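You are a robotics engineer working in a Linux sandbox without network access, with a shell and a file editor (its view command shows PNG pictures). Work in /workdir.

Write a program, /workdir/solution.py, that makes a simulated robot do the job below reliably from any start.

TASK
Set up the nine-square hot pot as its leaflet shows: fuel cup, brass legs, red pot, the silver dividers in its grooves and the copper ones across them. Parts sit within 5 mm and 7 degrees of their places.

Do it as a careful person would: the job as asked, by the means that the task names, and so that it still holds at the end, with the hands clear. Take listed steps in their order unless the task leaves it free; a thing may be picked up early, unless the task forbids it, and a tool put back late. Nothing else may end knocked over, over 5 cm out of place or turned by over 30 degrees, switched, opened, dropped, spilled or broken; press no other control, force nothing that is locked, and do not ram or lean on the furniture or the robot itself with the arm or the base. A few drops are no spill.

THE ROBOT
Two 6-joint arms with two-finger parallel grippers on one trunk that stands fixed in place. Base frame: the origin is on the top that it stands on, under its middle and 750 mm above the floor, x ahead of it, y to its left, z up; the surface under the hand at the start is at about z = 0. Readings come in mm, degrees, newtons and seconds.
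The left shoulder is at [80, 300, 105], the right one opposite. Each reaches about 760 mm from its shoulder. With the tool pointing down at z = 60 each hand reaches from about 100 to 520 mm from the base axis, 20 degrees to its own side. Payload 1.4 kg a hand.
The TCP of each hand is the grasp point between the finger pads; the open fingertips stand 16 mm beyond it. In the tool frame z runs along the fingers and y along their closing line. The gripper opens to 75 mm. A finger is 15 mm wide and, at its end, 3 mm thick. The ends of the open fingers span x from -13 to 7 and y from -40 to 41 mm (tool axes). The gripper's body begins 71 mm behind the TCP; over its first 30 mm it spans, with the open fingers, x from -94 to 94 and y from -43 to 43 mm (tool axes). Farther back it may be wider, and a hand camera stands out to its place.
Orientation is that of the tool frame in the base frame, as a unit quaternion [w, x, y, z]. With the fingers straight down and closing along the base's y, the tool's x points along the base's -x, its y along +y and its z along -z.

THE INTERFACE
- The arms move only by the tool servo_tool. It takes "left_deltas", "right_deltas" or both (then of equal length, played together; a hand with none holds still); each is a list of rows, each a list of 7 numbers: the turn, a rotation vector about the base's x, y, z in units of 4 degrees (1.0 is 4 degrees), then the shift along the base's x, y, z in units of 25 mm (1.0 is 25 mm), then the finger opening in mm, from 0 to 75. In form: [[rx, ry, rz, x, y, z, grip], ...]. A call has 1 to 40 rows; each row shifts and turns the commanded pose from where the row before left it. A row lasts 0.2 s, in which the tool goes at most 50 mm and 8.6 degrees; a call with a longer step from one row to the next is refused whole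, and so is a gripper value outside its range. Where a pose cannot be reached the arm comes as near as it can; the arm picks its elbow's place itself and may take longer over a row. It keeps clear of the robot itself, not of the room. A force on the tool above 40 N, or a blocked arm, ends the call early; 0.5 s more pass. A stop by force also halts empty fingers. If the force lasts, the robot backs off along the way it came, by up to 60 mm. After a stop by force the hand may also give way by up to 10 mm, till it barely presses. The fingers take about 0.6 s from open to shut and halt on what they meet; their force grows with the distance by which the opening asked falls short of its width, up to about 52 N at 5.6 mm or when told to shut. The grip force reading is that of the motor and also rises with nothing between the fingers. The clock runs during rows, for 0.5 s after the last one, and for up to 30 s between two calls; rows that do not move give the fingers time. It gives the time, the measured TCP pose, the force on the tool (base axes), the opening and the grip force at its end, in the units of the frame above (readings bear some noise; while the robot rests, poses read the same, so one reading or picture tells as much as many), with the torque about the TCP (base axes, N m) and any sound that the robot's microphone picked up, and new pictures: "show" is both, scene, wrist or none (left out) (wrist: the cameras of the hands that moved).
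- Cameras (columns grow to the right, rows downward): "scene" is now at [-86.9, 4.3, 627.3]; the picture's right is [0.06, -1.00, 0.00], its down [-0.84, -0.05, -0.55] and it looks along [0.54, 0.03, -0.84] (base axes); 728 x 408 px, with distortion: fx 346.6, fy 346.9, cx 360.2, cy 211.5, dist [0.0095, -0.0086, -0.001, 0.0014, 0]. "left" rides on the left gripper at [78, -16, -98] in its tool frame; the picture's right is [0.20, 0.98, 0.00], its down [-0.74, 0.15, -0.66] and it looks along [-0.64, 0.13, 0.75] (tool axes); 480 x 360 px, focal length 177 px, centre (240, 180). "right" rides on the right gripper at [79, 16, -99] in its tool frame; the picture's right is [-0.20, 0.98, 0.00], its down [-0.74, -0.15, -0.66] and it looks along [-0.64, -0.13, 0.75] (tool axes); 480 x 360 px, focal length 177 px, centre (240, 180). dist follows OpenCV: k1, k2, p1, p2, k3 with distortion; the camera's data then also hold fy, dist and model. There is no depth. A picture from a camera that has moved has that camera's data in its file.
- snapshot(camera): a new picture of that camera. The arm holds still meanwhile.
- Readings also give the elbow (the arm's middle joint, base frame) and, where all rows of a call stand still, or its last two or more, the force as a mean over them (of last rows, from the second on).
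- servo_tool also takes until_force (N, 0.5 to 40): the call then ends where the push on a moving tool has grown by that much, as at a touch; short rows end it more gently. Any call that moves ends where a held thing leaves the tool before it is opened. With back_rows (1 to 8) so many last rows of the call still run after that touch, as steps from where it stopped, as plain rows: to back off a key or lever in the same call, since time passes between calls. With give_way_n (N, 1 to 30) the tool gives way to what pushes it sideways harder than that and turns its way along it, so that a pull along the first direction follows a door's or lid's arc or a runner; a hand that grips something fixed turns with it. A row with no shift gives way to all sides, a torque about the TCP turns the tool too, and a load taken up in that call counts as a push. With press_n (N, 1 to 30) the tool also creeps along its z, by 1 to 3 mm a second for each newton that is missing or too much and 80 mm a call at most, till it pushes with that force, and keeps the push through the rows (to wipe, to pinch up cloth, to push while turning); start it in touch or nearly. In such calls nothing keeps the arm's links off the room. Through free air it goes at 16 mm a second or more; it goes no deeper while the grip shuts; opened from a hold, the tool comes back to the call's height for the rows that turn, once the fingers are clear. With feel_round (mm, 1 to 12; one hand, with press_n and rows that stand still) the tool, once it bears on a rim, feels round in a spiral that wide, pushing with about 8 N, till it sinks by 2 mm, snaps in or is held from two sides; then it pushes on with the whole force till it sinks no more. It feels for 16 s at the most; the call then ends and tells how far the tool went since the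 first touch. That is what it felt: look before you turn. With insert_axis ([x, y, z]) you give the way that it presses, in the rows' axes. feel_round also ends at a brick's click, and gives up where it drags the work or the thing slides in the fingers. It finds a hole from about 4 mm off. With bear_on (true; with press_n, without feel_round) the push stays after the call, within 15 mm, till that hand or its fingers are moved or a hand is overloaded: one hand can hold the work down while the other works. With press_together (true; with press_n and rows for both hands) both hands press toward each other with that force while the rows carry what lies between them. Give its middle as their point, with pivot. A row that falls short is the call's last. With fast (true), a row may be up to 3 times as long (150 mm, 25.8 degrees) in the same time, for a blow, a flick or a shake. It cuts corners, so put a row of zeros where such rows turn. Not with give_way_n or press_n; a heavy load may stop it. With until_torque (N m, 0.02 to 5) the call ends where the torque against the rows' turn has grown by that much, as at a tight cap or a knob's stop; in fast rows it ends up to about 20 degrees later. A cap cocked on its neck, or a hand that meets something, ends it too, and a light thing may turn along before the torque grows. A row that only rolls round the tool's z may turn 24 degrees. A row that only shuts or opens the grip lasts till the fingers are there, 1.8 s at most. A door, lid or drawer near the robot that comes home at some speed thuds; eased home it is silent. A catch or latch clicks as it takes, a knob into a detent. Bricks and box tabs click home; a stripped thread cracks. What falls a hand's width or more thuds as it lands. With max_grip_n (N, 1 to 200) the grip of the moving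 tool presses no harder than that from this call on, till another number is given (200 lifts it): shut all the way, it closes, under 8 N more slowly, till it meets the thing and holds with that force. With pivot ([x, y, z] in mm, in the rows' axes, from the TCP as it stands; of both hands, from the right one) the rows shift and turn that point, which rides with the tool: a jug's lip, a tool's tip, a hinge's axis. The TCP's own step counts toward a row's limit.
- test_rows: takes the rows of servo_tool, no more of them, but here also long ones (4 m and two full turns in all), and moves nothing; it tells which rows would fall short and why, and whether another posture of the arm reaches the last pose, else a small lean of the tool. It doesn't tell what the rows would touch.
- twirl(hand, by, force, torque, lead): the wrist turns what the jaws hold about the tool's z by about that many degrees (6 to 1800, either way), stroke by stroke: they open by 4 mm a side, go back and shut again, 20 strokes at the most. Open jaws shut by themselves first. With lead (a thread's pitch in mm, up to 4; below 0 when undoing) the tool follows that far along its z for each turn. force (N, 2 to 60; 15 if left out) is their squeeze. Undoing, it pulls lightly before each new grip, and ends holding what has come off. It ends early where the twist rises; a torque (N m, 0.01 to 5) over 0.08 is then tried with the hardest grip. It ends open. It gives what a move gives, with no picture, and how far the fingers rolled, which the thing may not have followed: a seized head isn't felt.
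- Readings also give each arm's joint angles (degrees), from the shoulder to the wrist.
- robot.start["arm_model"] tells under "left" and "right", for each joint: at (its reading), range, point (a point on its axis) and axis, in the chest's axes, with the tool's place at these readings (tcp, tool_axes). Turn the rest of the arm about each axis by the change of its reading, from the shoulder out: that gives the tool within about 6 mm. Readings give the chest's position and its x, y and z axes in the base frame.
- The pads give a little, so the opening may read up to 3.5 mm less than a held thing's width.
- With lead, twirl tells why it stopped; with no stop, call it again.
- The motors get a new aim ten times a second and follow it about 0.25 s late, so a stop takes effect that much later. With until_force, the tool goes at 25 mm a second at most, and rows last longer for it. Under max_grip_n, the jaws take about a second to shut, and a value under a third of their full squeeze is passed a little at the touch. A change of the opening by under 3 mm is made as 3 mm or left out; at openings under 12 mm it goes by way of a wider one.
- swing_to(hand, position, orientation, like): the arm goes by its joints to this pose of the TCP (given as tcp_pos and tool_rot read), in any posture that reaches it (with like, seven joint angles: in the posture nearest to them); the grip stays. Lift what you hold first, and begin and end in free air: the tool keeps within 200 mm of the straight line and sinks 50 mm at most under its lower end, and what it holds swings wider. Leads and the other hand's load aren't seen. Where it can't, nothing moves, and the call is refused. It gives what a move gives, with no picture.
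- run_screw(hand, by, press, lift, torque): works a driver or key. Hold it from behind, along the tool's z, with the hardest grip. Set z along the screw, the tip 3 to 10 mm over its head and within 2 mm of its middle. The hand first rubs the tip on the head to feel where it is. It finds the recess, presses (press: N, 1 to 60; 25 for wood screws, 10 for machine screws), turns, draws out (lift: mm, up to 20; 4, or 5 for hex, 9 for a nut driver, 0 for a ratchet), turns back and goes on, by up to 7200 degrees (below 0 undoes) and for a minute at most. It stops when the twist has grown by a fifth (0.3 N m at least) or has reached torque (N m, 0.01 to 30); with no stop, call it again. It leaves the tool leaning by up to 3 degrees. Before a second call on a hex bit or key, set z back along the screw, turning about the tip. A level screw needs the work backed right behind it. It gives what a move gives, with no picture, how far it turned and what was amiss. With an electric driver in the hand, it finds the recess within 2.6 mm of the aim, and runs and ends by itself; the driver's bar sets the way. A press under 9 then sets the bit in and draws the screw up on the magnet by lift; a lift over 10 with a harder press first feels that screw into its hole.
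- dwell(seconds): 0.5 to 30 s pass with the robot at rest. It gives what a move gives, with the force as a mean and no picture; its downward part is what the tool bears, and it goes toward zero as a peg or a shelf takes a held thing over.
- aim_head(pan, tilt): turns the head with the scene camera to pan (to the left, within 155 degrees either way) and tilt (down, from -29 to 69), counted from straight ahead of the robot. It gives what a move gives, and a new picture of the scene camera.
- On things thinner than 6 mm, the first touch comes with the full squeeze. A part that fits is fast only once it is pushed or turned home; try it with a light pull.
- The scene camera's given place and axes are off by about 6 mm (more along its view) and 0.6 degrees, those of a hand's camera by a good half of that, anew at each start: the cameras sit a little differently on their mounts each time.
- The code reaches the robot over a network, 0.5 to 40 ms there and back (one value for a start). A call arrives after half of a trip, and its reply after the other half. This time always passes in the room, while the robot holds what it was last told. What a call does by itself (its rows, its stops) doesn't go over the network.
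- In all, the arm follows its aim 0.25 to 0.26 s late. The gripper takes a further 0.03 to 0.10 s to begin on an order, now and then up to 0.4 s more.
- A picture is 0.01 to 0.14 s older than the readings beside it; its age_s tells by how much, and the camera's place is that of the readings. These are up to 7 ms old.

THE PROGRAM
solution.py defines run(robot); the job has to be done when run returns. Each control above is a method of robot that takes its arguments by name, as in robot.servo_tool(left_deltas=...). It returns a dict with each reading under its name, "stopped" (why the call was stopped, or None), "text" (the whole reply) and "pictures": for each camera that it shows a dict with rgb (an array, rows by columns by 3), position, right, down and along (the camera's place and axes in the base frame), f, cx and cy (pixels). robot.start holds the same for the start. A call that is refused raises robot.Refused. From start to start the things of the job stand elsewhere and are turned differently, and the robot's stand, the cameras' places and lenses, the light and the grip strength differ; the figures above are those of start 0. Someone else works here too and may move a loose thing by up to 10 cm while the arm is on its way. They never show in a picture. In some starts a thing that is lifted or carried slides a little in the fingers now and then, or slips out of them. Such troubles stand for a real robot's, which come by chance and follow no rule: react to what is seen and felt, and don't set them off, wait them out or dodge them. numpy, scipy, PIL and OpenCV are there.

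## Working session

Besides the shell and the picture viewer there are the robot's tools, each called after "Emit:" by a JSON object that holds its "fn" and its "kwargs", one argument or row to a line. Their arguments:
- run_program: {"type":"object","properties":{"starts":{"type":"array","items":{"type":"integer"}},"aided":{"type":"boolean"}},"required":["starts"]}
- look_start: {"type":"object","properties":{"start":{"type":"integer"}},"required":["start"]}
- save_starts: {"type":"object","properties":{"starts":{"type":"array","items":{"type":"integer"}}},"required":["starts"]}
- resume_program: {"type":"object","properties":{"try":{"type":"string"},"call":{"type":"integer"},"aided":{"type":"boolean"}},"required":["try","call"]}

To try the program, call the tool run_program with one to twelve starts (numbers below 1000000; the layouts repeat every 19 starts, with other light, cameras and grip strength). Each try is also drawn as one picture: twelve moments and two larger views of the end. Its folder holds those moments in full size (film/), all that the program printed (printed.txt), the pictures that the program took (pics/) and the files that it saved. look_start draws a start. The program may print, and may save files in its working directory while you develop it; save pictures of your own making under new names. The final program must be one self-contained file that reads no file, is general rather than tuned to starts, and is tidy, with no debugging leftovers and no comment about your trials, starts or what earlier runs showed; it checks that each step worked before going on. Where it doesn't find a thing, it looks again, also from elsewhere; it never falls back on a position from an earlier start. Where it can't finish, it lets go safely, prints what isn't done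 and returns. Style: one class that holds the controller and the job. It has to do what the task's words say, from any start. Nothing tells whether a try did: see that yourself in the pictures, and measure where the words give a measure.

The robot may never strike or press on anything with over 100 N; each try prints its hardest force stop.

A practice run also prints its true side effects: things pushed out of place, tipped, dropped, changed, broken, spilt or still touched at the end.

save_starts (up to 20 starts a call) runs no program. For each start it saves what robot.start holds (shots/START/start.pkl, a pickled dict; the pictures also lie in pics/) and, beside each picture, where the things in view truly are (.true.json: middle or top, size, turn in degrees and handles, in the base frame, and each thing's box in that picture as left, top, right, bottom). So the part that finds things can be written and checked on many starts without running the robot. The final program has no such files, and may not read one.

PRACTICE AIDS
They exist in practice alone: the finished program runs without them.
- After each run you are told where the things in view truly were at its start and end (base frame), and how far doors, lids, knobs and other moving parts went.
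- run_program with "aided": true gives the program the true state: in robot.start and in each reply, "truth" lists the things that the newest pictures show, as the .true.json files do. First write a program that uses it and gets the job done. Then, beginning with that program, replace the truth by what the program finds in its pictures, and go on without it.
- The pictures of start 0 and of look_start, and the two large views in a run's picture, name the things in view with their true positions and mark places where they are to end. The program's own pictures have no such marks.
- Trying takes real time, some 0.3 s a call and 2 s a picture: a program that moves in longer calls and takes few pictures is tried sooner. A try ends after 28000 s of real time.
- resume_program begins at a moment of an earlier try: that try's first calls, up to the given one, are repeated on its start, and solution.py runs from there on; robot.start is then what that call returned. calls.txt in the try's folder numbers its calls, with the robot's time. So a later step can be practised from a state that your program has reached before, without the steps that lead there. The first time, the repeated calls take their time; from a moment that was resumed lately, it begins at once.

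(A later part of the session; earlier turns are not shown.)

```bash
cd /workdir && wc -l src/*.py && cat src/p1.py
```

```text
  662 src/p1.py
  358 src/p2.py
  938 src/p3.py
 1958 total
"""Sets up the nine-square hot pot: fuel cup, brass legs, red pot, silver and copper dividers.

The arms' readings are too rough for the fits of this job, so every thing, camera and arm is a
frame in one Kalman filter, which is fed by fitting edge models of the things to the pictures.
Each part is planned, picked, measured in the hand, lined up over its seat, lowered by feel and
checked. Lengths are in mm and angles in degrees; a twist is a shift and a rotation vector (rad).
"""
import functools
import itertools
import math
from types import SimpleNamespace as Record

import cv2
import numpy as np
from scipy.ndimage import gaussian_filter1d
from scipy.spatial import ConvexHull
from scipy.spatial.distance import cdist
from scipy.spatial.transform import Rotation


# ---------------------------------------------------------------------------------- rigid motion

def pose(x=0.0, y=0.0, z=0.0, yaw=0.0, pitch=0.0, roll=0.0):
    a, b, c = math.radians(yaw), math.radians(pitch), math.radians(roll)
    ca, sa, cb, sb, cc, sc = (f(v) for v in (a, b, c) for f in (math.cos, math.sin))
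    return np.array([[ca * cb, ca * sb * sc - sa * cc, ca * sb * cc + sa * sc, x],
                     [sa * cb, sa * sb * sc + ca * cc, sa * sb * cc - ca * sc, y],
                     [-sb, cb * sc, cb * cc, z], [0, 0, 0, 1]])


def from_axes(position, axes):
    T = pose(*position)
    u, _, v = np.linalg.svd(np.transpose(axes))
    T[:3, :3] = u @ v
    return T


def from_twist(twist):
    T = np.eye(4)
    T[:3, :3] = cv2.Rodrigues(np.array(twist[3:], float))[0]
    T[:3, 3] = twist[:3]
    return T


def invert(T):
    result = np.eye(4)
    result[:3, :3] = T[:3, :3].T
    result[:3, 3] = -T[:3, 3] @ T[:3, :3]
    return result


def difference(A, B):
    """The shift and the turn, in the parent's axes, that take pose A to pose B."""
    turn = cv2.Rodrigues(B[:3, :3] @ A[:3, :3].T)[0].ravel()
    return np.concatenate([B[:3, 3] - A[:3, 3], turn])


def displaced(T, twist):
    """The pose shifted, and turned about its own origin, in the parent's axes."""
    result = from_twist(twist)
    result[:3, :3] = result[:3, :3] @ T[:3, :3]
    result[:3, 3] += T[:3, 3]
    return result


def size(twist):
    """The length of a twist in mm and its angle in degrees."""
    return np.linalg.norm(twist[:3]), math.degrees(np.linalg.norm(twist[3:]))


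def adjoint(T):
    result = np.zeros((6, 6))
    result[:3, :3] = result[3:, 3:] = T[:3, :3]
    result[:3, 3:] = np.cross(T[:3, 3], T[:3, :3].T).T
    return result


def apply(T, points):
    return points @ T[:3, :3].T + T[:3, 3]


def apply_each(poses, points):
    return points @ poses[:, :3, :3].transpose(0, 2, 1) + poses[:, None, :3, 3]


def jostled(poses, centre, shifts, turns):
    """Many poses, each shifted, and turned about a point that rides with it."""
    result = poses.copy()
    result[:, :3, :3] = Rotation.from_rotvec(turns).as_matrix() @ poses[:, :3, :3]
    result[:, :3, 3] += shifts + (poses - result)[:, :3, :3] @ centre
    return result


def raised(T, height):
    return pose(z=height) @ T


def backed(T, distance):
    """A tool's pose, drawn back along its fingers."""
    return T @ pose(z=-distance)


def spread(x, y, z, roll, pitch, yaw):
    """Standard deviations of a frame's twist, from mm and degrees."""
    return np.array([x, y, z, *np.radians([roll, pitch, yaw])])


# ------------------------------------------------------------------------------------- the robot

SIDE = {'left': 1, 'right': -1}
OTHER = {'left': 'right', 'right': 'left'}
LOW = np.array([-148, -88, 26, -88, 2, -118.0])
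HIGH = np.array([173, 118, 175, 88, 178, 118.0])
PARKED = np.array([-40, 0, 92, 78, 90, 0.0])
UPPER_ARM, FOREARM, FOREARM_BEND = 264.0, math.hypot(245, 60), math.degrees(math.atan2(60, 245))
DOWN = pose(pitch=180)
WRIST_TO_TOOL = DOWN @ pose(44, 0, 166.3)
FINGER_BALLS, GRIPPER_BALLS = 28, 42
MAST = np.array([[0, 0, 15, 60]] + [[-0.15 * z, 0, z, 32] for z in range(60, 600, 35)])


def links(hand, q):
    """Shoulder, elbow and wrist points, and the tool's pose, at the joint angles q."""
    s = SIDE[hand]
    shoulder = pose(60, 300 * s, 105, yaw=-s * q[0]) @ pose(20, pitch=q[1])
    elbow = shoulder @ pose(z=UPPER_ARM, pitch=q[2] - 90)
    wrist = elbow @ pose(245, 0, 60, pitch=q[3] - 90)
    tool = wrist @ pose(z=-74, roll=s * (q[4] - 90)) @ pose(yaw=s * q[5]) @ WRIST_TO_TOOL
    return shoulder[:3, 3], elbow[:3, 3], wrist[:3, 3], tool


def forward(hand, q):
    return links(hand, q)[3]


def joints(hand, T):
    """The joint angles for a tool pose; out of reach, the arm is stretched towards it."""
    s = SIDE[hand]
    W = pose(-60, -300 * s, -105) @ T @ invert(WRIST_TO_TOOL)
    azimuth = math.degrees(math.atan2(W[1, 3], W[0, 3]))
    W = pose(yaw=-azimuth) @ W
    pitch = math.atan2(W[0, 2], W[2, 2])
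    lean = -math.asin(max(-1.0, min(1.0, W[1, 2])))
    roll = math.atan2(W[1, 0], W[1, 1])
    u, v = W[0, 3] - 20 + 74 * math.sin(pitch), W[2, 3] + 74 * math.cos(pitch)
    cosine = (u * u + v * v - UPPER_ARM ** 2 - FOREARM ** 2) / (2 * UPPER_ARM * FOREARM)
    bend = math.acos(max(-1.0, min(1.0, cosine)))
    sag = math.atan2(FOREARM * math.sin(bend), UPPER_ARM + FOREARM * math.cos(bend))
    q1, q2 = math.degrees(math.atan2(u, v) - sag), math.degrees(bend) + FOREARM_BEND
    return np.array([-s * azimuth, q1, q2, math.degrees(pitch) + 180 - q1 - q2,
                     90 + s * math.degrees(lean), s * math.degrees(roll)])


def room(q):
    """Degrees left to the nearest joint limit."""
    return min((q - LOW).min(), (HIGH - q).min())


def cramped(path):
    """Whether a path of joint angles passes so near the shoulder that the arm whips round or folds up."""
    azimuth, pitch = np.transpose(path)[:2]
    return np.abs(np.diff(azimuth)).max() > 14 or pitch.min() < min(-55, pitch[0] - 3, pitch[-1] - 3)


def camera_mount(hand):
    s = SIDE[hand]
    return from_axes([79, -16.4 * s, -99.55],
                     [[.2028 * s, .9792, 0], [-.7382, .1528 * s, -.657], [-.6433, .1333 * s, .7538]])


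def hand_balls(hand, opening):
    """Balls (x, y, z, radius) in the tool frame that cover fingers, body and camera."""
    finger = [(4, 12, 3), (-4, 12, 3), (3, 3, 4), (-11, 2, 4), (2, -9, 5), (-21, -9, 5),
              (-1, -22, 8), (-32, -21, 6), (-3, -38, 11), (-44, -35, 7), (-6, -56, 14),
              (-34, -54, 14), (-60, -51, 9), (-78, -65, 13)]
    balls = [(x, s * (opening / 2 + r), z, r) for x, z, r in finger for s in (1, -1)]
    balls += [(x, y, -92, 25) for x in (-76, -44, -12) for y in (-26, 0, 26)]
    balls += [(-84, y, -84, 18) for y in (-36, 36)]
    balls += [(x, -14 * SIDE[hand], z, r) for x, z, r in ((22, -108, 18), (52, -112, 18), (87, -108, 27))]
    balls += [(-44, 0, -128, 40), (-44, 0, -166, 42)]
    return np.array(balls, float)


# ---------------------------------------------------------------------------------------- shapes

def circle(radius, z, sides):
    angle = np.linspace(0, 2 * np.pi, sides + 1)
    radius *= 1 + (np.pi / sides) ** 2 / 3
    return np.c_[radius * np.cos(angle), radius * np.sin(angle), np.full(sides + 1, z)]


def rectangle(x0, x1, y0, y1, z):
    return np.array([[x0, y0, z], [x1, y0, z], [x1, y1, z], [x0, y1, z], [x0, y0, z]], float)


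def lattice(xs, ys):
    return np.array([(x, y, 0) for x in xs for y in ys], float)


def sectors(loops):
    """The convex pieces of a ring whose cross-section runs through the given loops."""
    return [np.concatenate([loop[i:i + 2] for loop in loops]) for i in range(len(loops[0]) - 1)]


def pieces(lines, length=9.0):
    """Polylines cut into short straight pieces, as an array of end-point pairs."""
    result = []
    for line in lines:
        for a, b in zip(np.array(line, float), np.array(line[1:], float)):
            stops = np.linspace(a, b, max(1, round(np.linalg.norm(b - a) / length)) + 1)
            result += zip(stops, stops[1:])
    return np.array(result).reshape(-1, 2, 3)


def thinned(items, count):
    return items[::math.ceil(len(items) / count)]


def wrapping(points, count=90):
    """Spots strewn evenly over the convex hull of some points, and its normals there."""
    hull = ConvexHull(points)
    a, b, c = points[hull.simplices.T]
    areas = np.cumsum(np.linalg.norm(np.cross(b - a, c - a), axis=1))
    face = np.searchsorted(areas, (np.arange(count) + 0.5) / count * areas[-1])
    u, v = (np.arange(count)[:, None] * step % 1 for step in (0.7549, 0.5698))
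    u, v = np.where(u + v > 1, [1 - u, 1 - v], [u, v])
    return a[face] + u * (b - a)[face] + v * (c - a)[face], hull.equations[face, :3]


def shape(lines, solids, **skin):
    """A model: edge pieces and coloured points to be seen, and convex solids that hide and obstruct."""
    hulls = [ConvexHull(points).equations for points in solids]
    hulls = [hull[np.unique(hull.round(2), axis=0, return_index=True)[1]] for hull in hulls]
    faces = max(map(len, hulls))
    corners = np.concatenate(solids)
    centre = (corners.min(0) + corners.max(0)) / 2
    return Record(edges=pieces(lines), skin=skin, solids=solids, centre=centre,
                  planes=np.array([np.resize(hull, (faces, 4)) for hull in hulls]),
                  radius=np.linalg.norm(corners - centre, axis=1).max())


def flat_shape(outline, polygons, thickness, colour):
    def faces(points):
        return [np.array([(x, s * thickness / 2, z) for x, z in points]) for s in (1, -1)]

    front, back = faces(outline + outline[:1])
    inside = [spot for spot in itertools.product(range(-84, 85, 12), range(4, 92, 11))
              if cv2.pointPolygonTest(np.array(outline, 'f4'), spot, True) > 2.5]
    return shape([front, back, *zip(front[1:], back[1:])], [np.concatenate(faces(p)) for p in polygons],
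                 **({colour: np.concatenate(faces(inside))} if colour else {}))


def plate_shape():
    disc = [circle(103, z, 64) for z in (12, 0)]
    ring = [(34.4, 12), (34.4, 21), (31.4, 21), (28.9, 18), (28.9, 12)]
    lines = disc + [circle(r, z, 24) for r, z in ring]
    solids = [np.r_[circle(103, 0, 16), circle(103, 12, 16)] * [.99, .99, 1]]
    solids += sectors([circle(r, z, 12) for r, z in ring])
    socket = [(51, 96.2, 9, 12), (51, 96.2, 9, 27), (54.2, 93.2, 5.8, 27), (56.1, 91.1, 3.8, 24),
              (56.1, 91.1, 3.8, 12)]
    for yaw in (45, 135, 225, 315):
        loops = [apply(pose(yaw=yaw), rectangle(a, b, -w, w, z)) for a, b, w, z in socket]
        lines += loops[:4] + list(zip(loops[0][1:], loops[1][1:]))
        solids += sectors(loops)
    return shape(lines, solids, dark=np.r_[circle(45, 12, 12), circle(98, 12, 20)])


def cup_shape():
    wall = [(28, 0), (28, 38), (25.8, 38), (25.8, 34.8)]
    solids = sectors([circle(r, z, 12) for r, z in wall[:3] + [(25.8, 0)]])
    solids.append(np.r_[circle(25.8, 0, 12), circle(25.8, 34.8, 12)])
    return shape([circle(r, z, 24) for r, z in wall], solids, blue=np.r_[circle(9, 35, 6), circle(20, 35, 12)])


def pot_shape():
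    wall = [(100.6, 5), (100.6, 64), (96.4, 64), (94.5, 6)]
    lines = [circle(r, z, 64) for r, z in wall]
    solids = sectors([circle(r, z, 32) for r, z in wall[:3] + [(96.4, 5)]])
    solids.append(np.r_[circle(96, 0, 16), circle(96, 6, 16)])
    for end in (1, -1):
        handle = np.array([[97, 26.3, 58], [131.2, 20.5, 58], [131.2, -20.5, 58], [97, -26.3, 58]])
        handle = np.r_[handle, handle - [0, 0, 9]] * [end, 1, 1]
        lines += [handle[:4], handle[4:]]
        solids.append(handle)
        for side, (out, lip, inner) in itertools.product((1, -1), ((26.6, 28.7, 30.9), (39, 36.9, 34.7))):
            front = np.array([[79.5, out, 6], [79.5, out, 48], [79.5, lip, 48], [79.5, inner, 44.8],
                              [79.5, inner, 6]])
            back = np.c_[np.sqrt(96.4 ** 2 - front[:, 1] ** 2), front[:, 1:]]
            front, back = front * [end, side, 1], back * [end, side, 1]
            lines += [front[:2], front[3:], back[:2]] + [[front[i], back[i]] for i in (0, 1, 3)]
            solids.append(np.r_[front, back])
    return shape(lines, solids, red=np.r_[circle(101, 20, 24), circle(101, 42, 24)],
                 dark=lattice((-125, -110, 110, 125), (-15, 0, 15)) + [0, 0, 58])


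def leg_shape():
    o = [(-17, 0), (17, 0), (17, 19), (39, 64), (39, 92), (35, 92), (28.3, 82), (28.3, 76), (-31.5, 76),
         (-17, 18)]
    polygons = [o[:3] + o[9:], o[2:4] + [(39, 76)] + o[8:], [(39, 75), *o[4:7], (28.3, 75)]]
    return flat_shape(o, polygons, 7, 'brass')


def divider_shape(slots_up):
    o = [(-88, 0), (88, 0), (88, 47.5), (85.5, 52)]
    for x in (GRID, -GRID):
        o += [(x + 5, 52), (x + 2.1, 46.5), (x + 2.1, 26), (x - 2.1, 26), (x - 2.1, 46.5), (x - 5, 52)]
    o += [(-85.5, 52), (-88, 47.5)]
    polygons = [o[:2] + [(88, 26), (-88, 26)]]
    polygons += [teeth + [(teeth[0][0], 25), (teeth[-1][0], 25)] for teeth in (o[2:6], o[8:12], o[14:])]
    outline, *polygons = [[(x, z if slots_up else 52 - z) for x, z in p] for p in [o] + polygons]
    return flat_shape(outline, polygons, 3, None if slots_up else 'red')


def rack_shape():
    lines = [rectangle(-95, 95, -114.5, 114.5, z) for z in (0, 8)]
    solids = [np.concatenate(lines)]
    slots = [(-94, 2.1), (-59, 2.1), (-24, 2.1), (11, 2.1), (51.5, 4), (94.5, 4)]
    sides = [-112] + [y + s * w for y, w in slots for s in (-1, 1)] + [112]
    for a, b in zip(sides[::2], sides[1::2]):
        top = rectangle(-93, 93, a + 1.9 * (a > -112), b - 1.9 * (b < 112), 22)
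        waist = rectangle(-93, 93, a, b, 19)
        lines += [top] + [edge for edge in (waist[:2], waist[2:4]) if abs(edge[0, 1]) < 112]
        solids.append(np.r_[top, waist, rectangle(-93, 93, a, b, 8)])
    tops = lattice(range(-88, 89, 22), (-107, -85, -68, -50, -33, -15, 2, 20, 40, 62, 84, 107))
    return shape(lines, solids, blue=tops + [0, 0, 22])


def gripper_shape(hand, opening):
    """The fingers' edges as the hand's own camera sees them, and what hides its view."""
    tip_in, tip_out, knee = (7.16, -.6, 12.09), (7.05, 2.85, 13.23), (7.52, 7.31, -13.48)
    bulge, root, heel = (6.79, 23.81, -50.96), (7.22, 3.63, -57.01), (-4.96, -.47, 11.57)
    ends = {-SIDE[hand]: [(7.14, 25.84, -62.86), (8.47, 4.43, -63.52)], SIDE[hand]: [(6.39, 23.87, -71.49)]}
    wedge = [tip_in, tip_out, knee, bulge, heel, (-5, 3, 12), (7, 0, -72), (7, 27, -72), (-88, 0, -72),
             (-88, 27, -72)]
    lines, solids = [], [np.r_[rectangle(-88, 9, -50, 50, -105), rectangle(-88, 9, -50, 50, -63)]]
    for s, end in ends.items():
        inner = [root, tip_in] + [heel, (-49.7, 2.17, -37.4)] * (opening > 30)
        outer, inner, solid = [(np.array(points) + [0, opening / 2, 0]) * [1, s, 1]
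                               for points in ([tip_out, knee, bulge] + end, inner, wedge)]
        lines += [outer, inner]
        solids.append(solid)
    return shape(lines, solids)


# ---------------------------------------------------------------------------------- the hot pot
< truncated lines 351-376 >
...dth, yaw, spots):
    """Grasps across the width of a flat part that lies on its side."""
    depths = [(20 - thickness / 2, 5, 4), (12 - thickness / 2, 0, 3)]
    return [grasp(pose(x, 0, z, roll=side) @ from_above(0, 0, height, yaw + flip, tilt), width, width + 18,
                  (3, .6, 2, 2, 4, 1.5), cost + extra + (tilt / 15) ** 2, press=press)
            for x, z, cost in spots for side in (90, -90) for flip in (0, 180)
            for height, press, extra in depths for tilt in (-25, -12, 0, 12, 25, 38)]


def part(model, grasps, heavy=False, **facts):
    """A kind of part, with those of the grasps in which it stays clear of the gripper's body."""
    body = hand_balls('left', 0)[FINGER_BALLS:]
    points = model.edges[:, 0]
    return Record(shape=model, wrapping=wrapping(points), heavy=heavy, **facts, grasps=[
        g for g in grasps if (cdist(points, apply(g.pose, body[:, :3])) - body[:, 3]).min() > 4])


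GRID = 32.9
DIVIDER_GRASPS = (
    face_grasps(3, 16, [(x, 36, abs(x) / 25) for x in (0, 10, -10, 24, -24, 40, -40, 54, -54, 78, -78)],
                [(x, z, 3) for x, z in ((74, 26), (-74, 26), (40, 16), (-40, 16))])
    + edge_grasps(3, 52, 0, [(0, 26, 0), (56, 26, 2), (-56, 26, 2)]))
DIVIDER = dict(base='pot', squeeze=200, sunk=14, hover=65, turns=(0, 180), play=spread(1, .4, .3, .7, .3, .3))
KINDS = {
    'cup': part(
        cup_shape(),
        [grasp(from_above(0, 0, z, yaw, tilt), 56, 75, (2, .5, 3, 1, 3, .5), cost, tilt if z == 30 else None)
         for z, cost, tilts in ((30, 0, range(5, 60, 10)), (19, 2, range(60, 331, 30)), (10, 2, (150, 180, 210)))
         for yaw in range(0, 360, 20) for tilt in tilts],
        base='plate', seats=[pose(z=12)], turns=range(0, 360, 10), squeeze=25, sunk=0, hover=18, entry=9,
        play=spread(.6, .6, .2, .2, .2, .1)),
    'leg': part(
        leg_shape(),
        face_grasps(7, 26, [(0, 58, 0), (0, 46, 1)], [(x, z, 2) for x, z in ((0, 12), (26, 64), (-16, 64))])
        + edge_grasps(7, 34, 90, [(0, 9, 0)]),
        base='plate', seats=[pose(yaw=yaw) @ pose(73.5, 0, 12) for yaw in (45, 135, 225, 315)], turns=(0,),
        squeeze=200, sunk=14, hover=24, entry=15, play=spread(.4, .3, .2, 1.2, .7, .5)),
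    'pot': part(
        pot_shape(),
        [grasp(pose(yaw=around) @ from_above(0, 98.5, 45, yaw, tilt), 4.2, 28, (4, .7, 3, 1.5, 3, 3), 0, tilt)
         for around in range(0, 360, 10) if abs((around + 90) % 180 - 90) <= 50
         for yaw in (0, 180) for tilt in range(0, 41, 10)],
        base='plate', seats=[pose(z=88)], turns=(0, 90, 180, 270), squeeze=200, sunk=0, hover=26, entry=16,
        heavy=True, play=spread(.7, .7, .3, .2, .2, 1)),
    'silver': part(divider_shape(True), DIVIDER_GRASPS, seats=[pose(0, y, 6) for y in (GRID, -GRID)],
                   entry=42, **DIVIDER),
    'copper': part(divider_shape(False), DIVIDER_GRASPS, seats=[pose(x, 0, 6, yaw=90) for x in (GRID, -GRID)],
                   entry=58, **DIVIDER),
}
SHAPES = {'plate': plate_shape(), 'rack': rack_shape(), **{k: spec.shape for k, spec in KINDS.items()}}
RACKED = {'silver 1': (0, -94), 'silver 2': (0, -59), 'copper 1': (0, -24), 'copper 2': (0, 11),
          'leg 1': (-50, 51.5), 'leg 2': (42, 51.5), 'leg 3': (-50, 94.5), 'leg 4': (42, 94.5)}

# For the things on the table: a circle of edge (radius, height), a disc of colour (colour, radius,
# height), and the turn after which the thing looks the same again.
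LOOKS = {'plate': Record(rim=(103, 12), disc=('dark', 95, 12), period=90),
         'pot': Record(rim=(98.5, 64), disc=None, period=180),
         'cup': Record(rim=(26, 37), disc=('blue', 22, 35), period=1),
         'rack': Record(rim=None, disc=('gaudy', 105, 35), period=360)}

# The mean and the spread of the tints of the metals, and of what they may lie on.
TINTS = {'leg': ((.27, .72, -.4), (.08, .22, .5)), 'copper': ((.45, .33, -.6), (.13, .18, .5)),
         'silver': ((0, .04, -.3), (.07, .1, .4)), 'rack': ((-.19, -.22, -.2), (.08, .07, .5)),
         'plate': ((.01, .03, -.9), (.05, .06, .3)), 'table': ((.15, .28, .15), (.05, .06, .35)),
         'enamel': ((.05, .17, 0), (.04, .05, .4)), 'paint': ((.75, .33, -.1), (.2, .08, .3))}


def changed(record, **fields):
    return Record(**{**vars(record), **fields})


def kind_of(name):
    return name.split()[0]


def gaps_between(hand, grasps, others):
    """The gaps between a hand in each of some grasps and the other hand in each of some others."""
    def balls(side, g):
        local = hand_balls(side, g.opening)
        return np.c_[apply(g.pose, local[:, :3]), local[:, 3]]

    theirs = np.concatenate([balls(OTHER[hand], g) for g in others])
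    gaps = [(cdist(own[:, :3], theirs[:, :3]) - own[:, 3:]).min(0) - theirs[:, 3]
            for own in (balls(hand, g) for g in grasps)]
    return np.reshape(gaps, (len(grasps), len(others), -1)).min(2)


def tightness(gap, least, ample):
    """The cost of having less than ample room."""
    lack = np.clip((ample - gap) / (ample - least), 0, 1)
    return np.where(gap > least, 5 * lack ** 2 + 8 * lack ** 10, np.inf)


def cheapest(options, extra):
    """The option with the least cost, once its extra cost is added; None if all are endless."""
    best = None
    for option in sorted(options, key=lambda option: option.cost):
        if option.cost >= (best.cost if best else np.inf):
            break
        option.cost += extra(option)
        if option.cost < (best.cost if best else np.inf):
            best = option
    return best


# -------------------------------------------------------------------------------------- pictures

def project(view, points):
    """Pixels of points that are given in the camera's frame."""
    depth = np.maximum(points[..., 2], 1)
    x, y = points[..., 0] / depth, points[..., 1] / depth
    k1, k2, p1, p2 = view.distortion
    r = np.minimum(x * x + y * y, 3)
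    k = 1 + k1 * r + k2 * r * r
    bent = np.stack([x * k + 2 * p1 * x * y + p2 * (r + 2 * x * x),
                     y * k + 2 * p2 * x * y + p1 * (r + 2 * y * y)], -1)
    return bent * view.focal + view.centre


def hidden(points, eye, model, margin):
    """Which points the model's solids, grown by the margin, hide from the eye (all in its frame)."""
    rays = eye - points
    along = np.clip(((model.centre - points) * rays).sum(1) / (rays * rays).sum(1), 0, 1)
    result = np.linalg.norm(points + along[:, None] * rays - model.centre, axis=1) < model.radius + 3
    normals, offsets = model.planes[..., :3], model.planes[..., 3] - margin
    a = np.tensordot(points[result], normals, (1, 2)) + offsets
    b = normals @ eye + offsets
    cut = a / np.where(np.abs(a - b) < 1e-9, 1e-9, a - b)
    enter = np.where(a > 0, np.where(b > 0, 2, cut), 0).max(2)
    leave = np.where((b > 0) & (a <= 0), cut, 1).min(2)
    result[result] = (enter < leave).any(1)
    return result


def scan(view, T, edges, reach, power=1):
    """Samples the picture across edge pieces of a thing at pose T in the camera's frame.

    Gives the offsets sampled (px), each piece's contrast at them, its weight, and how far it
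    moves across itself for a twist of the thing. A power above 1 undoes the picture's gamma,
    which would move blurred edges towards their dark side.
    """
    ends = project(view, apply(T, edges))
    along = ends[:, 1] - ends[:, 0]
    length = np.linalg.norm(along, axis=1) + 1e-9
    normal = along[:, ::-1] * [-1, 1] / length[:, None]
    offsets = np.arange(-reach - 1, reach + 1.01, 0.5)
    grid = (ends.mean(1)[:, None, None] + along[:, None, None] * np.linspace(-.4, .4, 7)[:, None, None]
            + normal[:, None, None] * offsets[:, None])
    samples = cv2.remap(view.image, grid.astype('f4').reshape(len(edges), -1, 2), None, cv2.INTER_CUBIC,
                        borderMode=cv2.BORDER_REPLICATE).reshape(len(edges), 7, -1, 3).mean(1)
    level = samples.mean(1, keepdims=True)
    samples = (samples / level) ** power * level / power
    contrast = np.linalg.norm(samples[:, 2:] - samples[:, :-2], axis=2)
    middle = edges.mean(1)
    seen = apply(T, middle)
    moved = project(view, seen[:, None] + 0.01 * T[:3, :3].T) - project(view, seen)[:, None]
    slope = (moved * normal[:, None]).sum(2) / 0.01
    return offsets[1:-1], contrast, np.minimum(length / 8, 1), np.c_[slope, np.cross(middle, slope)]


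def nearest_edges(offsets, contrast, floor, width):
    """For each piece, the offset of the likeliest peak of contrast and how far to trust it."""
    a, b, c = contrast[:, :-2], contrast[:, 1:-1], contrast[:, 2:]
    peak = (b > a) & (b >= c) & (b > floor)
    place = np.where(peak, offsets[1:-1] + 0.25 * (a - c) / np.minimum(a - 2 * b + c, -1e-6), 0)
    trust = peak * b / (b + 2 * floor) * np.exp(-0.5 * (place / width) ** 2)
    best = np.arange(len(trust)), trust.argmax(1)
    return place[best], trust[best]


def edge_maps(view, thin=False):
    """For eight directions, how clearly an edge of that direction runs near (or through) each pixel."""
    image = cv2.GaussianBlur(view.image, (0, 0), 0.8)
    gx, gy = (cv2.Sobel(image, cv2.CV_32F, *order) / 8 for order in ((1, 0), (0, 1)))
    strength = np.sqrt((gx * gx + gy * gy).sum(2))
    across = np.arctan2(2 * (gx * gy).sum(2), (gx * gx - gy * gy).sum(2)) / 2
    maps = np.array([strength / (strength + view.floor) * np.sin(across - k * np.pi / 8) ** 8
                     for k in range(8)], 'f4')
    if thin:
        y, x = np.indices(strength.shape, 'f4')
        for s in (1, -1):
            maps *= strength >= cv2.remap(strength, x + s * np.cos(across), y + s * np.sin(across), cv2.INTER_LINEAR)
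        return maps * (strength > 0.3 * view.floor)
    maps = blurred(maps, 1.2)
    return maps - maps.mean(0)


def blurred(maps, width):
    return np.array([cv2.GaussianBlur(single, (0, 0), width) for single in maps])


def tints(rgb):
    """For each pixel, the logarithms of red over green, of green over blue, and of its brightness."""
    r, g, b = cv2.GaussianBlur(rgb.astype('f4') + 6, (0, 0), 0.8).transpose(2, 0, 1)
    return np.log([r / g, g / b, np.maximum(r, b) / np.median(r)])


def colour_maps(rgb):
    """How much each pixel looks blue, brass, red (or copper), any of these, and dark."""
    redder, greener, brighter = tints(rgb)
    maps = {'blue': (-redder - greener - 0.05) / 0.3, 'red': (redder - 0.35) / 0.2,
            'brass': (greener - np.abs(redder - 0.2) - 0.4) / 0.25}
    maps.update(gaudy=np.max(list(maps.values()), 0), dark=(0.85 - np.exp(brighter)) / 0.3)
    return {colour: np.clip(values, 0, 1) for colour, values in maps.items()}


def metal_map(rgb, kind):
    """How much each pixel's colour speaks for or against the metal of a part, from -1 to 1."""
    values = np.moveaxis(tints(rgb), 0, -1)
    chance = {name: np.exp(-0.5 * np.square((values - mean) / sigma).sum(2)) / np.prod(sigma) + 0.3
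              for name, (mean, sigma) in TINTS.items()}
    return np.clip(0.4 * np.log(chance.pop(kind) / np.max(list(chance.values()), 0)), -1, 1)


def sample(image, pixels, *index):
    """The image's values at the pixels, and zero outside of it."""
    x, y = np.rint(pixels[..., 0]).astype(int), np.rint(pixels[..., 1]).astype(int)
    inside = (x >= 0) & (y >= 0) & (x < image.shape[-1]) & (y < image.shape[-2])
    return image[(*index, y * inside, x * inside)] * inside


def directions(ends):
    """Which of the eight directions each edge piece has, given the pixels of its ends."""
    along = ends[..., 1, :] - ends[..., 0, :]
    return np.rint(np.arctan2(along[..., 1], along[..., 0]) * 8 / np.pi).astype(int) % 8


def edge_strength(maps, ends):
    return sample(maps, ends.mean(-2), directions(ends))


def edge_score(view, maps, camera, edges, places):
    """How well edge pieces match the picture when shifted to each of the places."""
    return edge_strength(maps, project(view, apply(invert(camera), edges + places[:, None, None]))).mean(1)


def colour_score(view, camera, skin, places):
    """How well coloured points match the picture when shifted to each of the places."""
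    back = invert(camera)
    scores = [sample(view.colours[colour], project(view, apply(back, points + places[:, None]))).mean(1)
              for colour, points in skin.items() if len(points)]
    return np.mean(scores, 0) if scores else np.zeros(len(places))


def cells(points):
    """The pixels of points on a map of the table that has 2 mm to a pixel."""
    return (points[..., :2] + [100, 700]) / 2


def skyline(heights, eye):
    """For each cell of a map of heights, the height above which a point there is seen from the eye."""
    (x, y), result = cells(eye), np.zeros_like(heights)
    for t in np.arange(0.01, 0.6, 0.004):
        nearer = cv2.warpAffine(heights, np.array([[1 - t, 0, t * x], [0, 1 - t, t * y]]), heights.shape[::-1],
                                flags=cv2.WARP_INVERSE_MAP | cv2.INTER_NEAREST)
        result = np.maximum(result, (nearer - t * eye[2]) / (1 - t))
    return result


@functools.cache
def aspects(kind):
    """Some edge pieces of a part, directions all around it, and which piece shows from which direction."""
    model, count = SHAPES[kind], np.arange(300)
    edges, height = thinned(model.edges, 170), (count + 0.5) / 150 - 1
    around = np.c_[np.cos(2.4 * count), np.sin(2.4 * count)] * np.sqrt(1 - height ** 2)[:, None]
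    sides = np.c_[around, height]
    return edges, sides, ~np.array([hidden(edges.mean(1), model.centre + 300 * side, model, -0.3) for side in sides])


def resemblance(clues, kind, poses, blur):
    """How well a part, at each of many poses, fills the telling pixels of pictures and fits their edges."""
    (edges, sides, shows), (spots, normals) = aspects(kind), KINDS[kind].wrapping
    some = slice(None, None, 3 if blur > 2 else 1)
    spots, normals = apply_each(poses, spots), normals @ poses[:, :3, :3].transpose(0, 2, 1)
    ends = apply_each(poses, edges[some].reshape(-1, 3)).reshape(len(poses), -1, 2, 3)
    score = 0
    for clue in clues:
        spot_shows, edge_shows = (points[..., 2] > sample(clue.skyline, cells(points)) - 2
                                  for points in (spots, ends.mean(2)))
        rays = clue.camera[:3, 3] - spots
        edge_shows &= shows[:, some][((rays.mean(1)[:, None] @ poses[:, :3, :3])[:, 0] @ sides.T).argmax(1)]
        facing = np.maximum((rays * normals).sum(2), 0) / np.linalg.norm(rays, axis=2)
        filled = sample(clue.telling, project(clue.view, apply(invert(clue.camera), spots))) * facing
        seen = apply(invert(clue.camera), ends)
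        pixels = project(clue.view, seen)
        length = np.linalg.norm(pixels[:, :, 0] - pixels[:, :, 1], axis=2) * seen[:, :, 0, 2] / clue.view.focal[0]
        outlined = edge_strength(clue.edges[blur], pixels) * np.clip(length / 9, 0, 1.5)
        distinct = np.minimum(0.25 + 5 * facing.mean(1), 1)
        score += 2 * (filled * spot_shows).mean(1) + 4 * (outlined * edge_shows).mean(1) * distinct
    return score / math.sqrt(len(clues))
```

```bash
cd /workdir && cat src/p2.py
```

```text
# --------------------------------------------------------------------------------------- the job

STANDING = spread(40, 40, .15, .05, .05, 6)
ARM_PLAY = spread(.6, .6, .5, .12, .12, .15)
IMAGE_JITTER = spread(.1, .1, .1, .03, .03, .03)
NUDGED = spread(8, 8, 0, 0, 0, 4)
UNSETTLED = spread(3, 3, 3, 3, 3, 3)
UNSEATED = spread(3, 3, 4, 1, 3, 2)
JOLTED = spread(2, .3, 0, 2.5, 0, .3)
GOOD_FIT, CLEAR_FIT, SHARP_FIT = 0.6, 0.8, 0.88
CLUTTER = 65
HEAD_TILT = 58
LONGEST_ROW = 49, 8.4
STAND_OFF, FINGERTIP, SHOVE = 62, 13, 40
HAND_OVER_COST = 12
LOAD_SAG = spread(3, 3, 3, 1.5, 1.5, .5)
LITTLE_SEEN, MOVE_COST = 12, 7
MOST_TROUBLES, MOST_FUMBLES = 20, 3
NOWHERE = pose(z=-1000)


class HotPot:
    """The controller (estimation, planning, motion) and the job. Trouble raises RuntimeError."""

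    def __init__(self, robot):
        self.robot = robot
        self.reading = robot.start
        self.goal = {hand: self.read_pose(hand) for hand in SIDE}
        self.command = dict(self.goal)
        self.opening = {hand: min(75.0, self.reading[f'{hand}_gripper_width']) for hand in SIDE}
        self.held = dict.fromkeys(SIDE)
        self.grasp = dict.fromkeys(SIDE)
        self.seated = {}
        self.lost = {}
        self.loose = set()
        self.plan, self.failures, self.fumbles = None, [], 0
        self.surveyed, self.backdrop = False, None
        self.bounds = 560, 1000, -1000
        self.turn_costs = {}
        self.shares = {camera: [SHARP_FIT] for camera in ('scene', *SIDE)}
        self.random = np.random.default_rng(0)
        self.frames = {}
        self.state, self.covariance = np.zeros(0), np.zeros((0, 0))
        for hand in SIDE:
            self.attach(f'{hand} base', None, pose(60, 300 * SIDE[hand]), spread(4, 4, 3, .4, .4, .1))
            self.attach(f'{hand} joints', f'{hand} base', None, np.radians([1.2, 1.2, 1.2, 2.2, 1.5, 2.5]))
            self.attach(f'{hand} sag', f'{hand} joints', pose(), np.zeros(6))
            self.attach(hand, f'{hand} sag', pose(), ARM_PLAY)
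            self.attach(f'{hand} camera', hand, camera_mount(hand), spread(3, 2.2, 3, .25, .25, .25))
        self.attach('scene camera', None, pose(), np.zeros(6))
        for name in LOOKS:
            self.attach(name, None, NOWHERE, STANDING)
        for name, (x, y) in RACKED.items():
            self.attach(name, 'rack', pose(x, y, 8), spread(1.5, .3, .1, 1, .1, .2))

    # ---- frames and their uncertainty

    def attach(self, name, parent, rest, sigma):
        """Sets a frame anew, at the given pose in its parent and with the given uncertainty."""
        if name in self.frames:
            slot = self.frames[name].slot
        else:
            slot = slice(len(self.state), len(self.state) + 6)
            self.state, self.covariance = np.pad(self.state, (0, 6)), np.pad(self.covariance, (0, 6))
        self.frames[name] = Record(parent=parent, rest=rest, slot=slot)
        self.state[slot] = self.covariance[slot] = self.covariance[:, slot] = 0
        self.loosen(name, sigma)

    def loosen(self, name, sigma, axes=np.eye(4)):
        """Adds to a frame's uncertainty, given in the axes of a pose in that frame."""
        slot, root = self.frames[name].slot, adjoint(axes) * sigma
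        self.covariance[slot, slot] += root @ root.T

    def local(self, name):
        """A frame's pose in its parent."""
        frame = self.frames[name]
        if frame.rest is not None:
            return frame.rest @ from_twist(self.state[frame.slot])
        hand = kind_of(name)
        q = self.read_joints(hand) + np.degrees(self.state[frame.slot])
        return invert(self.frames[frame.parent].rest) @ forward(hand, q)

    def where(self, name):
        return pose() if name is None else self.where(self.frames[name].parent) @ self.local(name)

    def ancestors(self, name):
        parent = self.frames[name].parent
        return [parent, *self.ancestors(parent)] if parent else []

    def sensitivity(self, name):
        """The frame's twist in the base frame for each change of the state."""
        if name is None:
            return np.zeros((6, len(self.state)))
        frame = self.frames[name]
        result = self.sensitivity(frame.parent)
        result[:, frame.slot] = adjoint(self.where(name))
        if frame.rest is None:
            hand = kind_of(name)
            q = self.read_joints(hand) + np.degrees(self.state[frame.slot])
            back = invert(forward(hand, q))
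            nudged = [difference(pose(), back @ forward(hand, q + step)) for step in np.eye(6) * 0.05]
            result[:, frame.slot] = result[:, frame.slot] @ np.transpose(nudged) / math.radians(0.05)
        return result

    def things(self):
        return [name for name in self.frames if kind_of(name) in SHAPES]

    def read_pose(self, hand):
        w, *axis = self.reading[f'{hand}_tool_rot']
        sine = np.linalg.norm(axis) + 1e-12
        return from_twist([*self.reading[f'{hand}_tcp_pos'], *np.multiply(axis, 2 * math.atan2(sine, w) / sine)])

    def read_joints(self, hand):
        return joints(hand, self.read_pose(hand))

    def read_push(self, hand):
        """The upward force on the tool."""
        return self.reading.get(f'{hand}_mean force', self.reading[f'{hand}_ft_force'])[2]

    def read_width(self, hand):
        return self.reading[f'{hand}_gripper_width']

    def arm_errors(self, hand):
        """What is known of an arm's errors: at its base, in its joints and at its tool."""
        base = self.local(f'{hand} base') @ invert(self.frames[f'{hand} base'].rest)
        offsets = np.degrees(self.state[self.frames[f'{hand} joints'].slot])
        return base, offsets, self.local(f'{hand} sag') @ self.local(hand)

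    def motors(self, hand, T):
        """The joint readings at which the tool is truly at T."""
        base, offsets, tip = self.arm_errors(hand)
        return joints(hand, invert(base) @ T @ invert(tip)) - offsets

    def tool_at(self, hand, q):
        base, offsets, tip = self.arm_errors(hand)
        return base @ forward(hand, q + offsets) @ tip

    # ---- seeing

    def make_view(self, camera, picture):
        image = np.sqrt(picture['rgb'].astype('f4') + 6)
        smooth = cv2.blur(image, (1, 3))
        grain = np.median(np.linalg.norm(smooth[:, 1:] - smooth[:, :-1], axis=2))
        return Record(camera=camera, rgb=picture['rgb'], image=image, floor=max(0.15, 1.5 * grain),
                      colours=colour_maps(picture['rgb']),
                      focal=np.array([picture['f'], picture.get('fy', picture['f'])]),
                      centre=np.array([picture['cx'], picture['cy']]) - 0.5,
                      distortion=picture.get('dist', np.zeros(4))[:4])

    def snapshot(self, camera):
        return self.make_view(camera, self.robot.snapshot(camera=camera)['pictures'][camera])

    def aim_head(self, pan, tilt):
        self.reading, self.backdrop = self.robot.aim_head(pan=pan, tilt=tilt), None
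        picture = self.reading['pictures']['scene']
        axes = [picture[key] for key in ('right', 'down', 'along')]
        self.attach('scene camera', None, from_axes(picture['position'], axes), spread(4, 4, 7, .5, .5, .5))
        return self.make_view('scene', picture)

    def features(self, name):
        """A thing's edge pieces and coloured points; the rack's include those of the parts in it."""
        model = SHAPES[kind_of(name)]
        edges, skin = model.edges, dict(model.skin)
        for part in self.things():
            if name == 'rack' == self.frames[part].parent:
                model, T = SHAPES[kind_of(part)], self.local(part)
                edges = np.r_[edges, apply(T, model.edges)]
                for colour, points in model.skin.items():
                    skin[colour] = np.r_[skin.get(colour, points[:0]), apply(T, points)]
        return edges, skin

    def unhidden(self, view, points, hiders):
        """Which points the camera sees past the hiders and the arms, and at which pixels."""
        camera = self.where(f'{view.camera} camera')
        eye, seen = camera[:3, 3], apply(invert(camera), points)
        pixels = project(view, seen)
        clear = (seen[:, 2] > 20) & (pixels > 3).all(1) & (pixels < np.array(view.rgb.shape[1::-1]) - 4).all(1)
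        hiders = [(SHAPES[kind_of(name)], self.where(name), -0.3) for name in hiders]
        for hand in SIDE:
            if hand == view.camera:
                hiders.append((gripper_shape(hand, self.read_width(hand)), self.where(hand), 0.5))
                continue
            balls = self.balls_now(hand)
            rays = points - eye
            along = np.clip(rays @ (balls[:, :3] - eye).T / (rays * rays).sum(1)[:, None], 0, 1)
            miss = np.linalg.norm(eye + along[..., None] * rays[:, None] - balls[:, :3], axis=2)
            clear &= (miss > balls[:, 3]).all(1)
        for model, place, margin in hiders:
            back = invert(place)
            clear[clear] = ~hidden(apply(back, points[clear]), apply(back, eye), model, margin)
        return clear, pixels

    def visible(self, view, name, hiders):
        """Those of a thing's features that the camera should see."""
        T, (edges, skin) = self.where(name), self.features(name)
        points = np.tensordot([[.8, .2], [.2, .8]], edges, (1, 1)).reshape(-1, 3)
        clear, pixels = self.unhidden(view, apply(T, points), hiders)
        first, second = pixels.reshape(2, -1, 2)
        edges = edges[clear.reshape(2, -1).all(0) & (np.linalg.norm(first - second, axis=1) > 1)]
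        return edges, {colour: points[self.unhidden(view, apply(T, points), hiders)[0]]
                       for colour, points in skin.items()}

    def fit(self, view, name, reach=14, edges=None):
        """Updates the filter by fitting a thing's edges to a picture; tells how well they match."""
        camera = f'{view.camera} camera'
        self.attach('lens', camera, pose(), IMAGE_JITTER)
        start, chosen = self.state.copy(), edges
        for stage, width in enumerate((reach, min(reach, 4), 1.5, 1.8, 1.2, 0.9, 0.7, 0.7)):
            place = self.where(name)
            if edges is None and stage in (0, 2, 4):
                chosen = self.visible(view, name, self.things())[0]
            if len(chosen) < 6:
                self.state = start
                return Record(share=0.0, surprise=0.0, evidence=0.0)
            T = invert(self.where('lens')) @ place
            J = adjoint(invert(place)) @ (self.sensitivity(name) - self.sensitivity('lens'))
            prior = J @ self.covariance @ J.T
            inverse, mean = np.linalg.inv(prior), J @ (start - self.state)
            if stage < 3:
                twist = self.feel_about(view, T, chosen, mean, prior, width)
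            else:
                offsets, contrast, weight, slope = scan(view, T, chosen, 4, power=3)
                miss, trust = nearest_edges(offsets, contrast, view.floor, width)
                gain = trust * weight
                gain /= 0.25 * max(1.0, gain.sum() / 25)
                information = slope.T @ (slope * gain[:, None])
                twist = np.linalg.solve(information + inverse, slope.T @ (gain * miss) + inverse @ mean)
            update = self.covariance @ J.T @ inverse
            self.state = start + update @ (twist - mean)
        self.covariance = self.covariance - update @ (prior - np.linalg.inv(information + inverse)) @ update.T
        self.covariance = (self.covariance + self.covariance.T) / 2
        matched = (trust > 0) & (np.abs(miss) < 0.8)
        surprise = math.sqrt((twist - mean) @ inverse @ (twist - mean))
        return Record(share=np.average(matched, weights=weight), surprise=surprise,
                      evidence=weight @ (trust - 0.3) - 0.2 * surprise ** 2)

    def feel_about(self, view, T, edges, mean, prior, width):
        """Searches the likely twists, to some px either way, for the one that matches best."""
        offsets, contrast, weight, slope = scan(view, T, edges, round(2.5 * width) + 2)
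        root = np.linalg.cholesky(prior)
        slope = slope @ root
        moves = slope.T @ slope / len(slope)
        if np.trace(moves) < (width / 3) ** 2:
            return np.zeros(6)
        response = contrast / (contrast + 3 * view.floor) * weight[:, None]
        blur = max(1.2, width / 3)
        response = gaussian_filter1d(response, blur) - 0.6 * gaussian_filter1d(response, 4 * blur)
        centre, cloud = np.zeros(6), np.linalg.inv(np.eye(6) / 2 + moves / width ** 2)
        mean = np.linalg.solve(root, mean)
        for _ in range(7):
            tries = self.random.multivariate_normal(centre, cloud, 1200)
            column = np.clip(np.rint((tries @ slope.T - offsets[0]) * 2).astype(int), 0, len(offsets) - 1)
            score = response[np.arange(len(slope)), column].sum(1) * min(1, 60 / weight.sum())
            best = tries[np.argsort(0.08 * np.square(tries - mean).sum(1) - score)[:50]]
            centre, cloud = best.mean(0), 1.5 * np.cov(best.T)
        return root @ centre

    def in_sight(self, view, name):
        """Whether enough of a thing should show in a picture to measure it."""
        T = invert(self.where(f'{view.camera} camera')) @ self.where(name)
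        ends = project(view, apply(T, self.visible(view, name, self.things())[0]))
        return np.minimum(np.linalg.norm(ends[:, 0] - ends[:, 1], axis=1) / 8, 1).sum() > LITTLE_SEEN

    def memory(self):
        return self.state.copy(), self.covariance.copy(), dict(self.frames)

    def recall(self, memory):
        self.state, self.covariance, self.frames = memory[0].copy(), memory[1].copy(), dict(memory[2])

    def convincing(self, view, match, share=GOOD_FIT):
        """Whether a fit is a good one, by the measure of what that camera usually gives."""
        usual = np.median(self.shares[view.camera])
        return match.share >= share * min(1, usual / SHARP_FIT) and match.surprise < 5

    def trial(self, view, name, doubt=np.zeros(6), axes=np.eye(4), reach=14, start=None, cost=0):
        """Fits a thing with some added doubt, or from a new pose in its parent, and sets the result aside."""
        before = self.memory()
        if start is not None:
            self.attach(name, self.frames[name].parent, start, np.zeros(6))
        self.loosen(name, doubt, axes)
        match = self.fit(view, name, reach)
        match.cost, match.memory = cost - match.evidence, self.memory()
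        self.recall(before)
        return match

    def adopt(self, view, *trials):
        """Keeps the best of some trial fits, and gives it; None if none convinces."""
        best = min((match for match in trials if self.convincing(view, match)),
                   key=lambda match: match.cost, default=None)
        if best:
            self.shares[view.camera].append(best.share)
            self.recall(best.memory)
        return best

    def see(self, view, name, *doubt, reach=14):
        """Measures a thing in a picture; keeps the result only if it convinces."""
        return self.adopt(view, self.trial(view, name, *doubt, reach=reach))

    def search(self, view, name):
        """A trial fit for a thing that may stand anywhere on the table."""
        looks, camera, maps = LOOKS[name], self.where(f'{view.camera} camera'), edge_maps(view)
        places = lattice(range(110, 580, 4), range(-520, 521, 4))
        score = np.zeros(len(places))
        if looks.rim:
            rim = pieces([circle(*looks.rim, 32)], 30)
            score += 3 * np.concatenate([edge_score(view, maps, camera, rim, chunk)
                                         for chunk in np.array_split(places, 8)])
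        if looks.disc:
            colour, radius, height = looks.disc
            for scale, factor in ((0.4, 0.4), (0.8, 0.6), (1.6, -0.6)):
                score += factor * colour_score(view, camera, {colour: circle(scale * radius, height, 12)}, places)
        before, guesses, old = self.memory(), [], self.where(name)
        heading = math.degrees(math.atan2(old[1, 0], old[0, 0]))
        turn = min(looks.period, 180 if self.surveyed else 360) // 2
        for _ in range(3):
            centre = places[score.argmax()]
            score[np.linalg.norm(places - centre, axis=1) < (40 if looks.rim else 90)] = -9
            guess, yaws = pose(*centre, heading), range(-turn, turn + 1, 3)
            if not looks.rim:
                guess = self.best_pose(view, maps, name, guess, yaws[::2], range(-90, 91, 9), 0)[1]
                yaws = range(-9, 10, 2)
            guesses.append(self.best_pose(view, maps, name, guess, yaws, range(-8, 9, 2), 3))
        match = self.trial(view, name, STANDING, reach=2, start=max(guesses, key=lambda guess: guess[0])[1],
                           cost=MOVE_COST)
        self.recall(before)
        return match

    def best_pose(self, view, maps, name, T, yaws, steps, edge_weight):
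        """Of the poses turned and shifted from T, the one that matches a picture best, with its score."""
        camera = self.where(f'{view.camera} camera')
        places = T[:3, 3] + lattice(steps, steps)
        family = [other for other in self.things() if self.frames[other].parent == name] + [name]
        best = -9, T
        for count, yaw in enumerate(yaws):
            turned = pose(yaw=yaw) @ pose(*-T[:3, 3]) @ T
            if count % 4 == 0:
                self.attach(name, None, pose(*T[:3, 3]) @ turned, STANDING)
                edges, skin = self.visible(view, name, family)
            score = colour_score(view, camera, {c: apply(turned, points) for c, points in skin.items()}, places)
            if edge_weight and len(edges):
                score += edge_weight * edge_score(view, maps, camera, apply(turned, edges), places)
            if score.max() > best[0]:
                best = score.max(), pose(*places[score.argmax()]) @ turned
        return best

    # ---- planning

    def arm_balls(self, hand, q, carried):
        """Balls (x, y, z, radius) over an arm at the joint readings q, the carried ones first."""
        base, offsets, tip = self.arm_errors(hand)
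        shoulder, elbow, wrist, tool = links(hand, q + offsets)
        arm = np.r_[np.linspace(shoulder, elbow, 6), np.linspace(elbow, wrist, 6)[1:]]
        centres = apply(base, np.r_[apply(tool @ tip, carried[:, :3]), arm])
        return np.c_[centres, np.r_[carried[:, 3], [45] * 5, 58, [42] * 5]]

    def balls_now(self, hand):
        return self.arm_balls(hand, self.read_joints(hand), hand_balls(hand, self.read_width(hand)))
```

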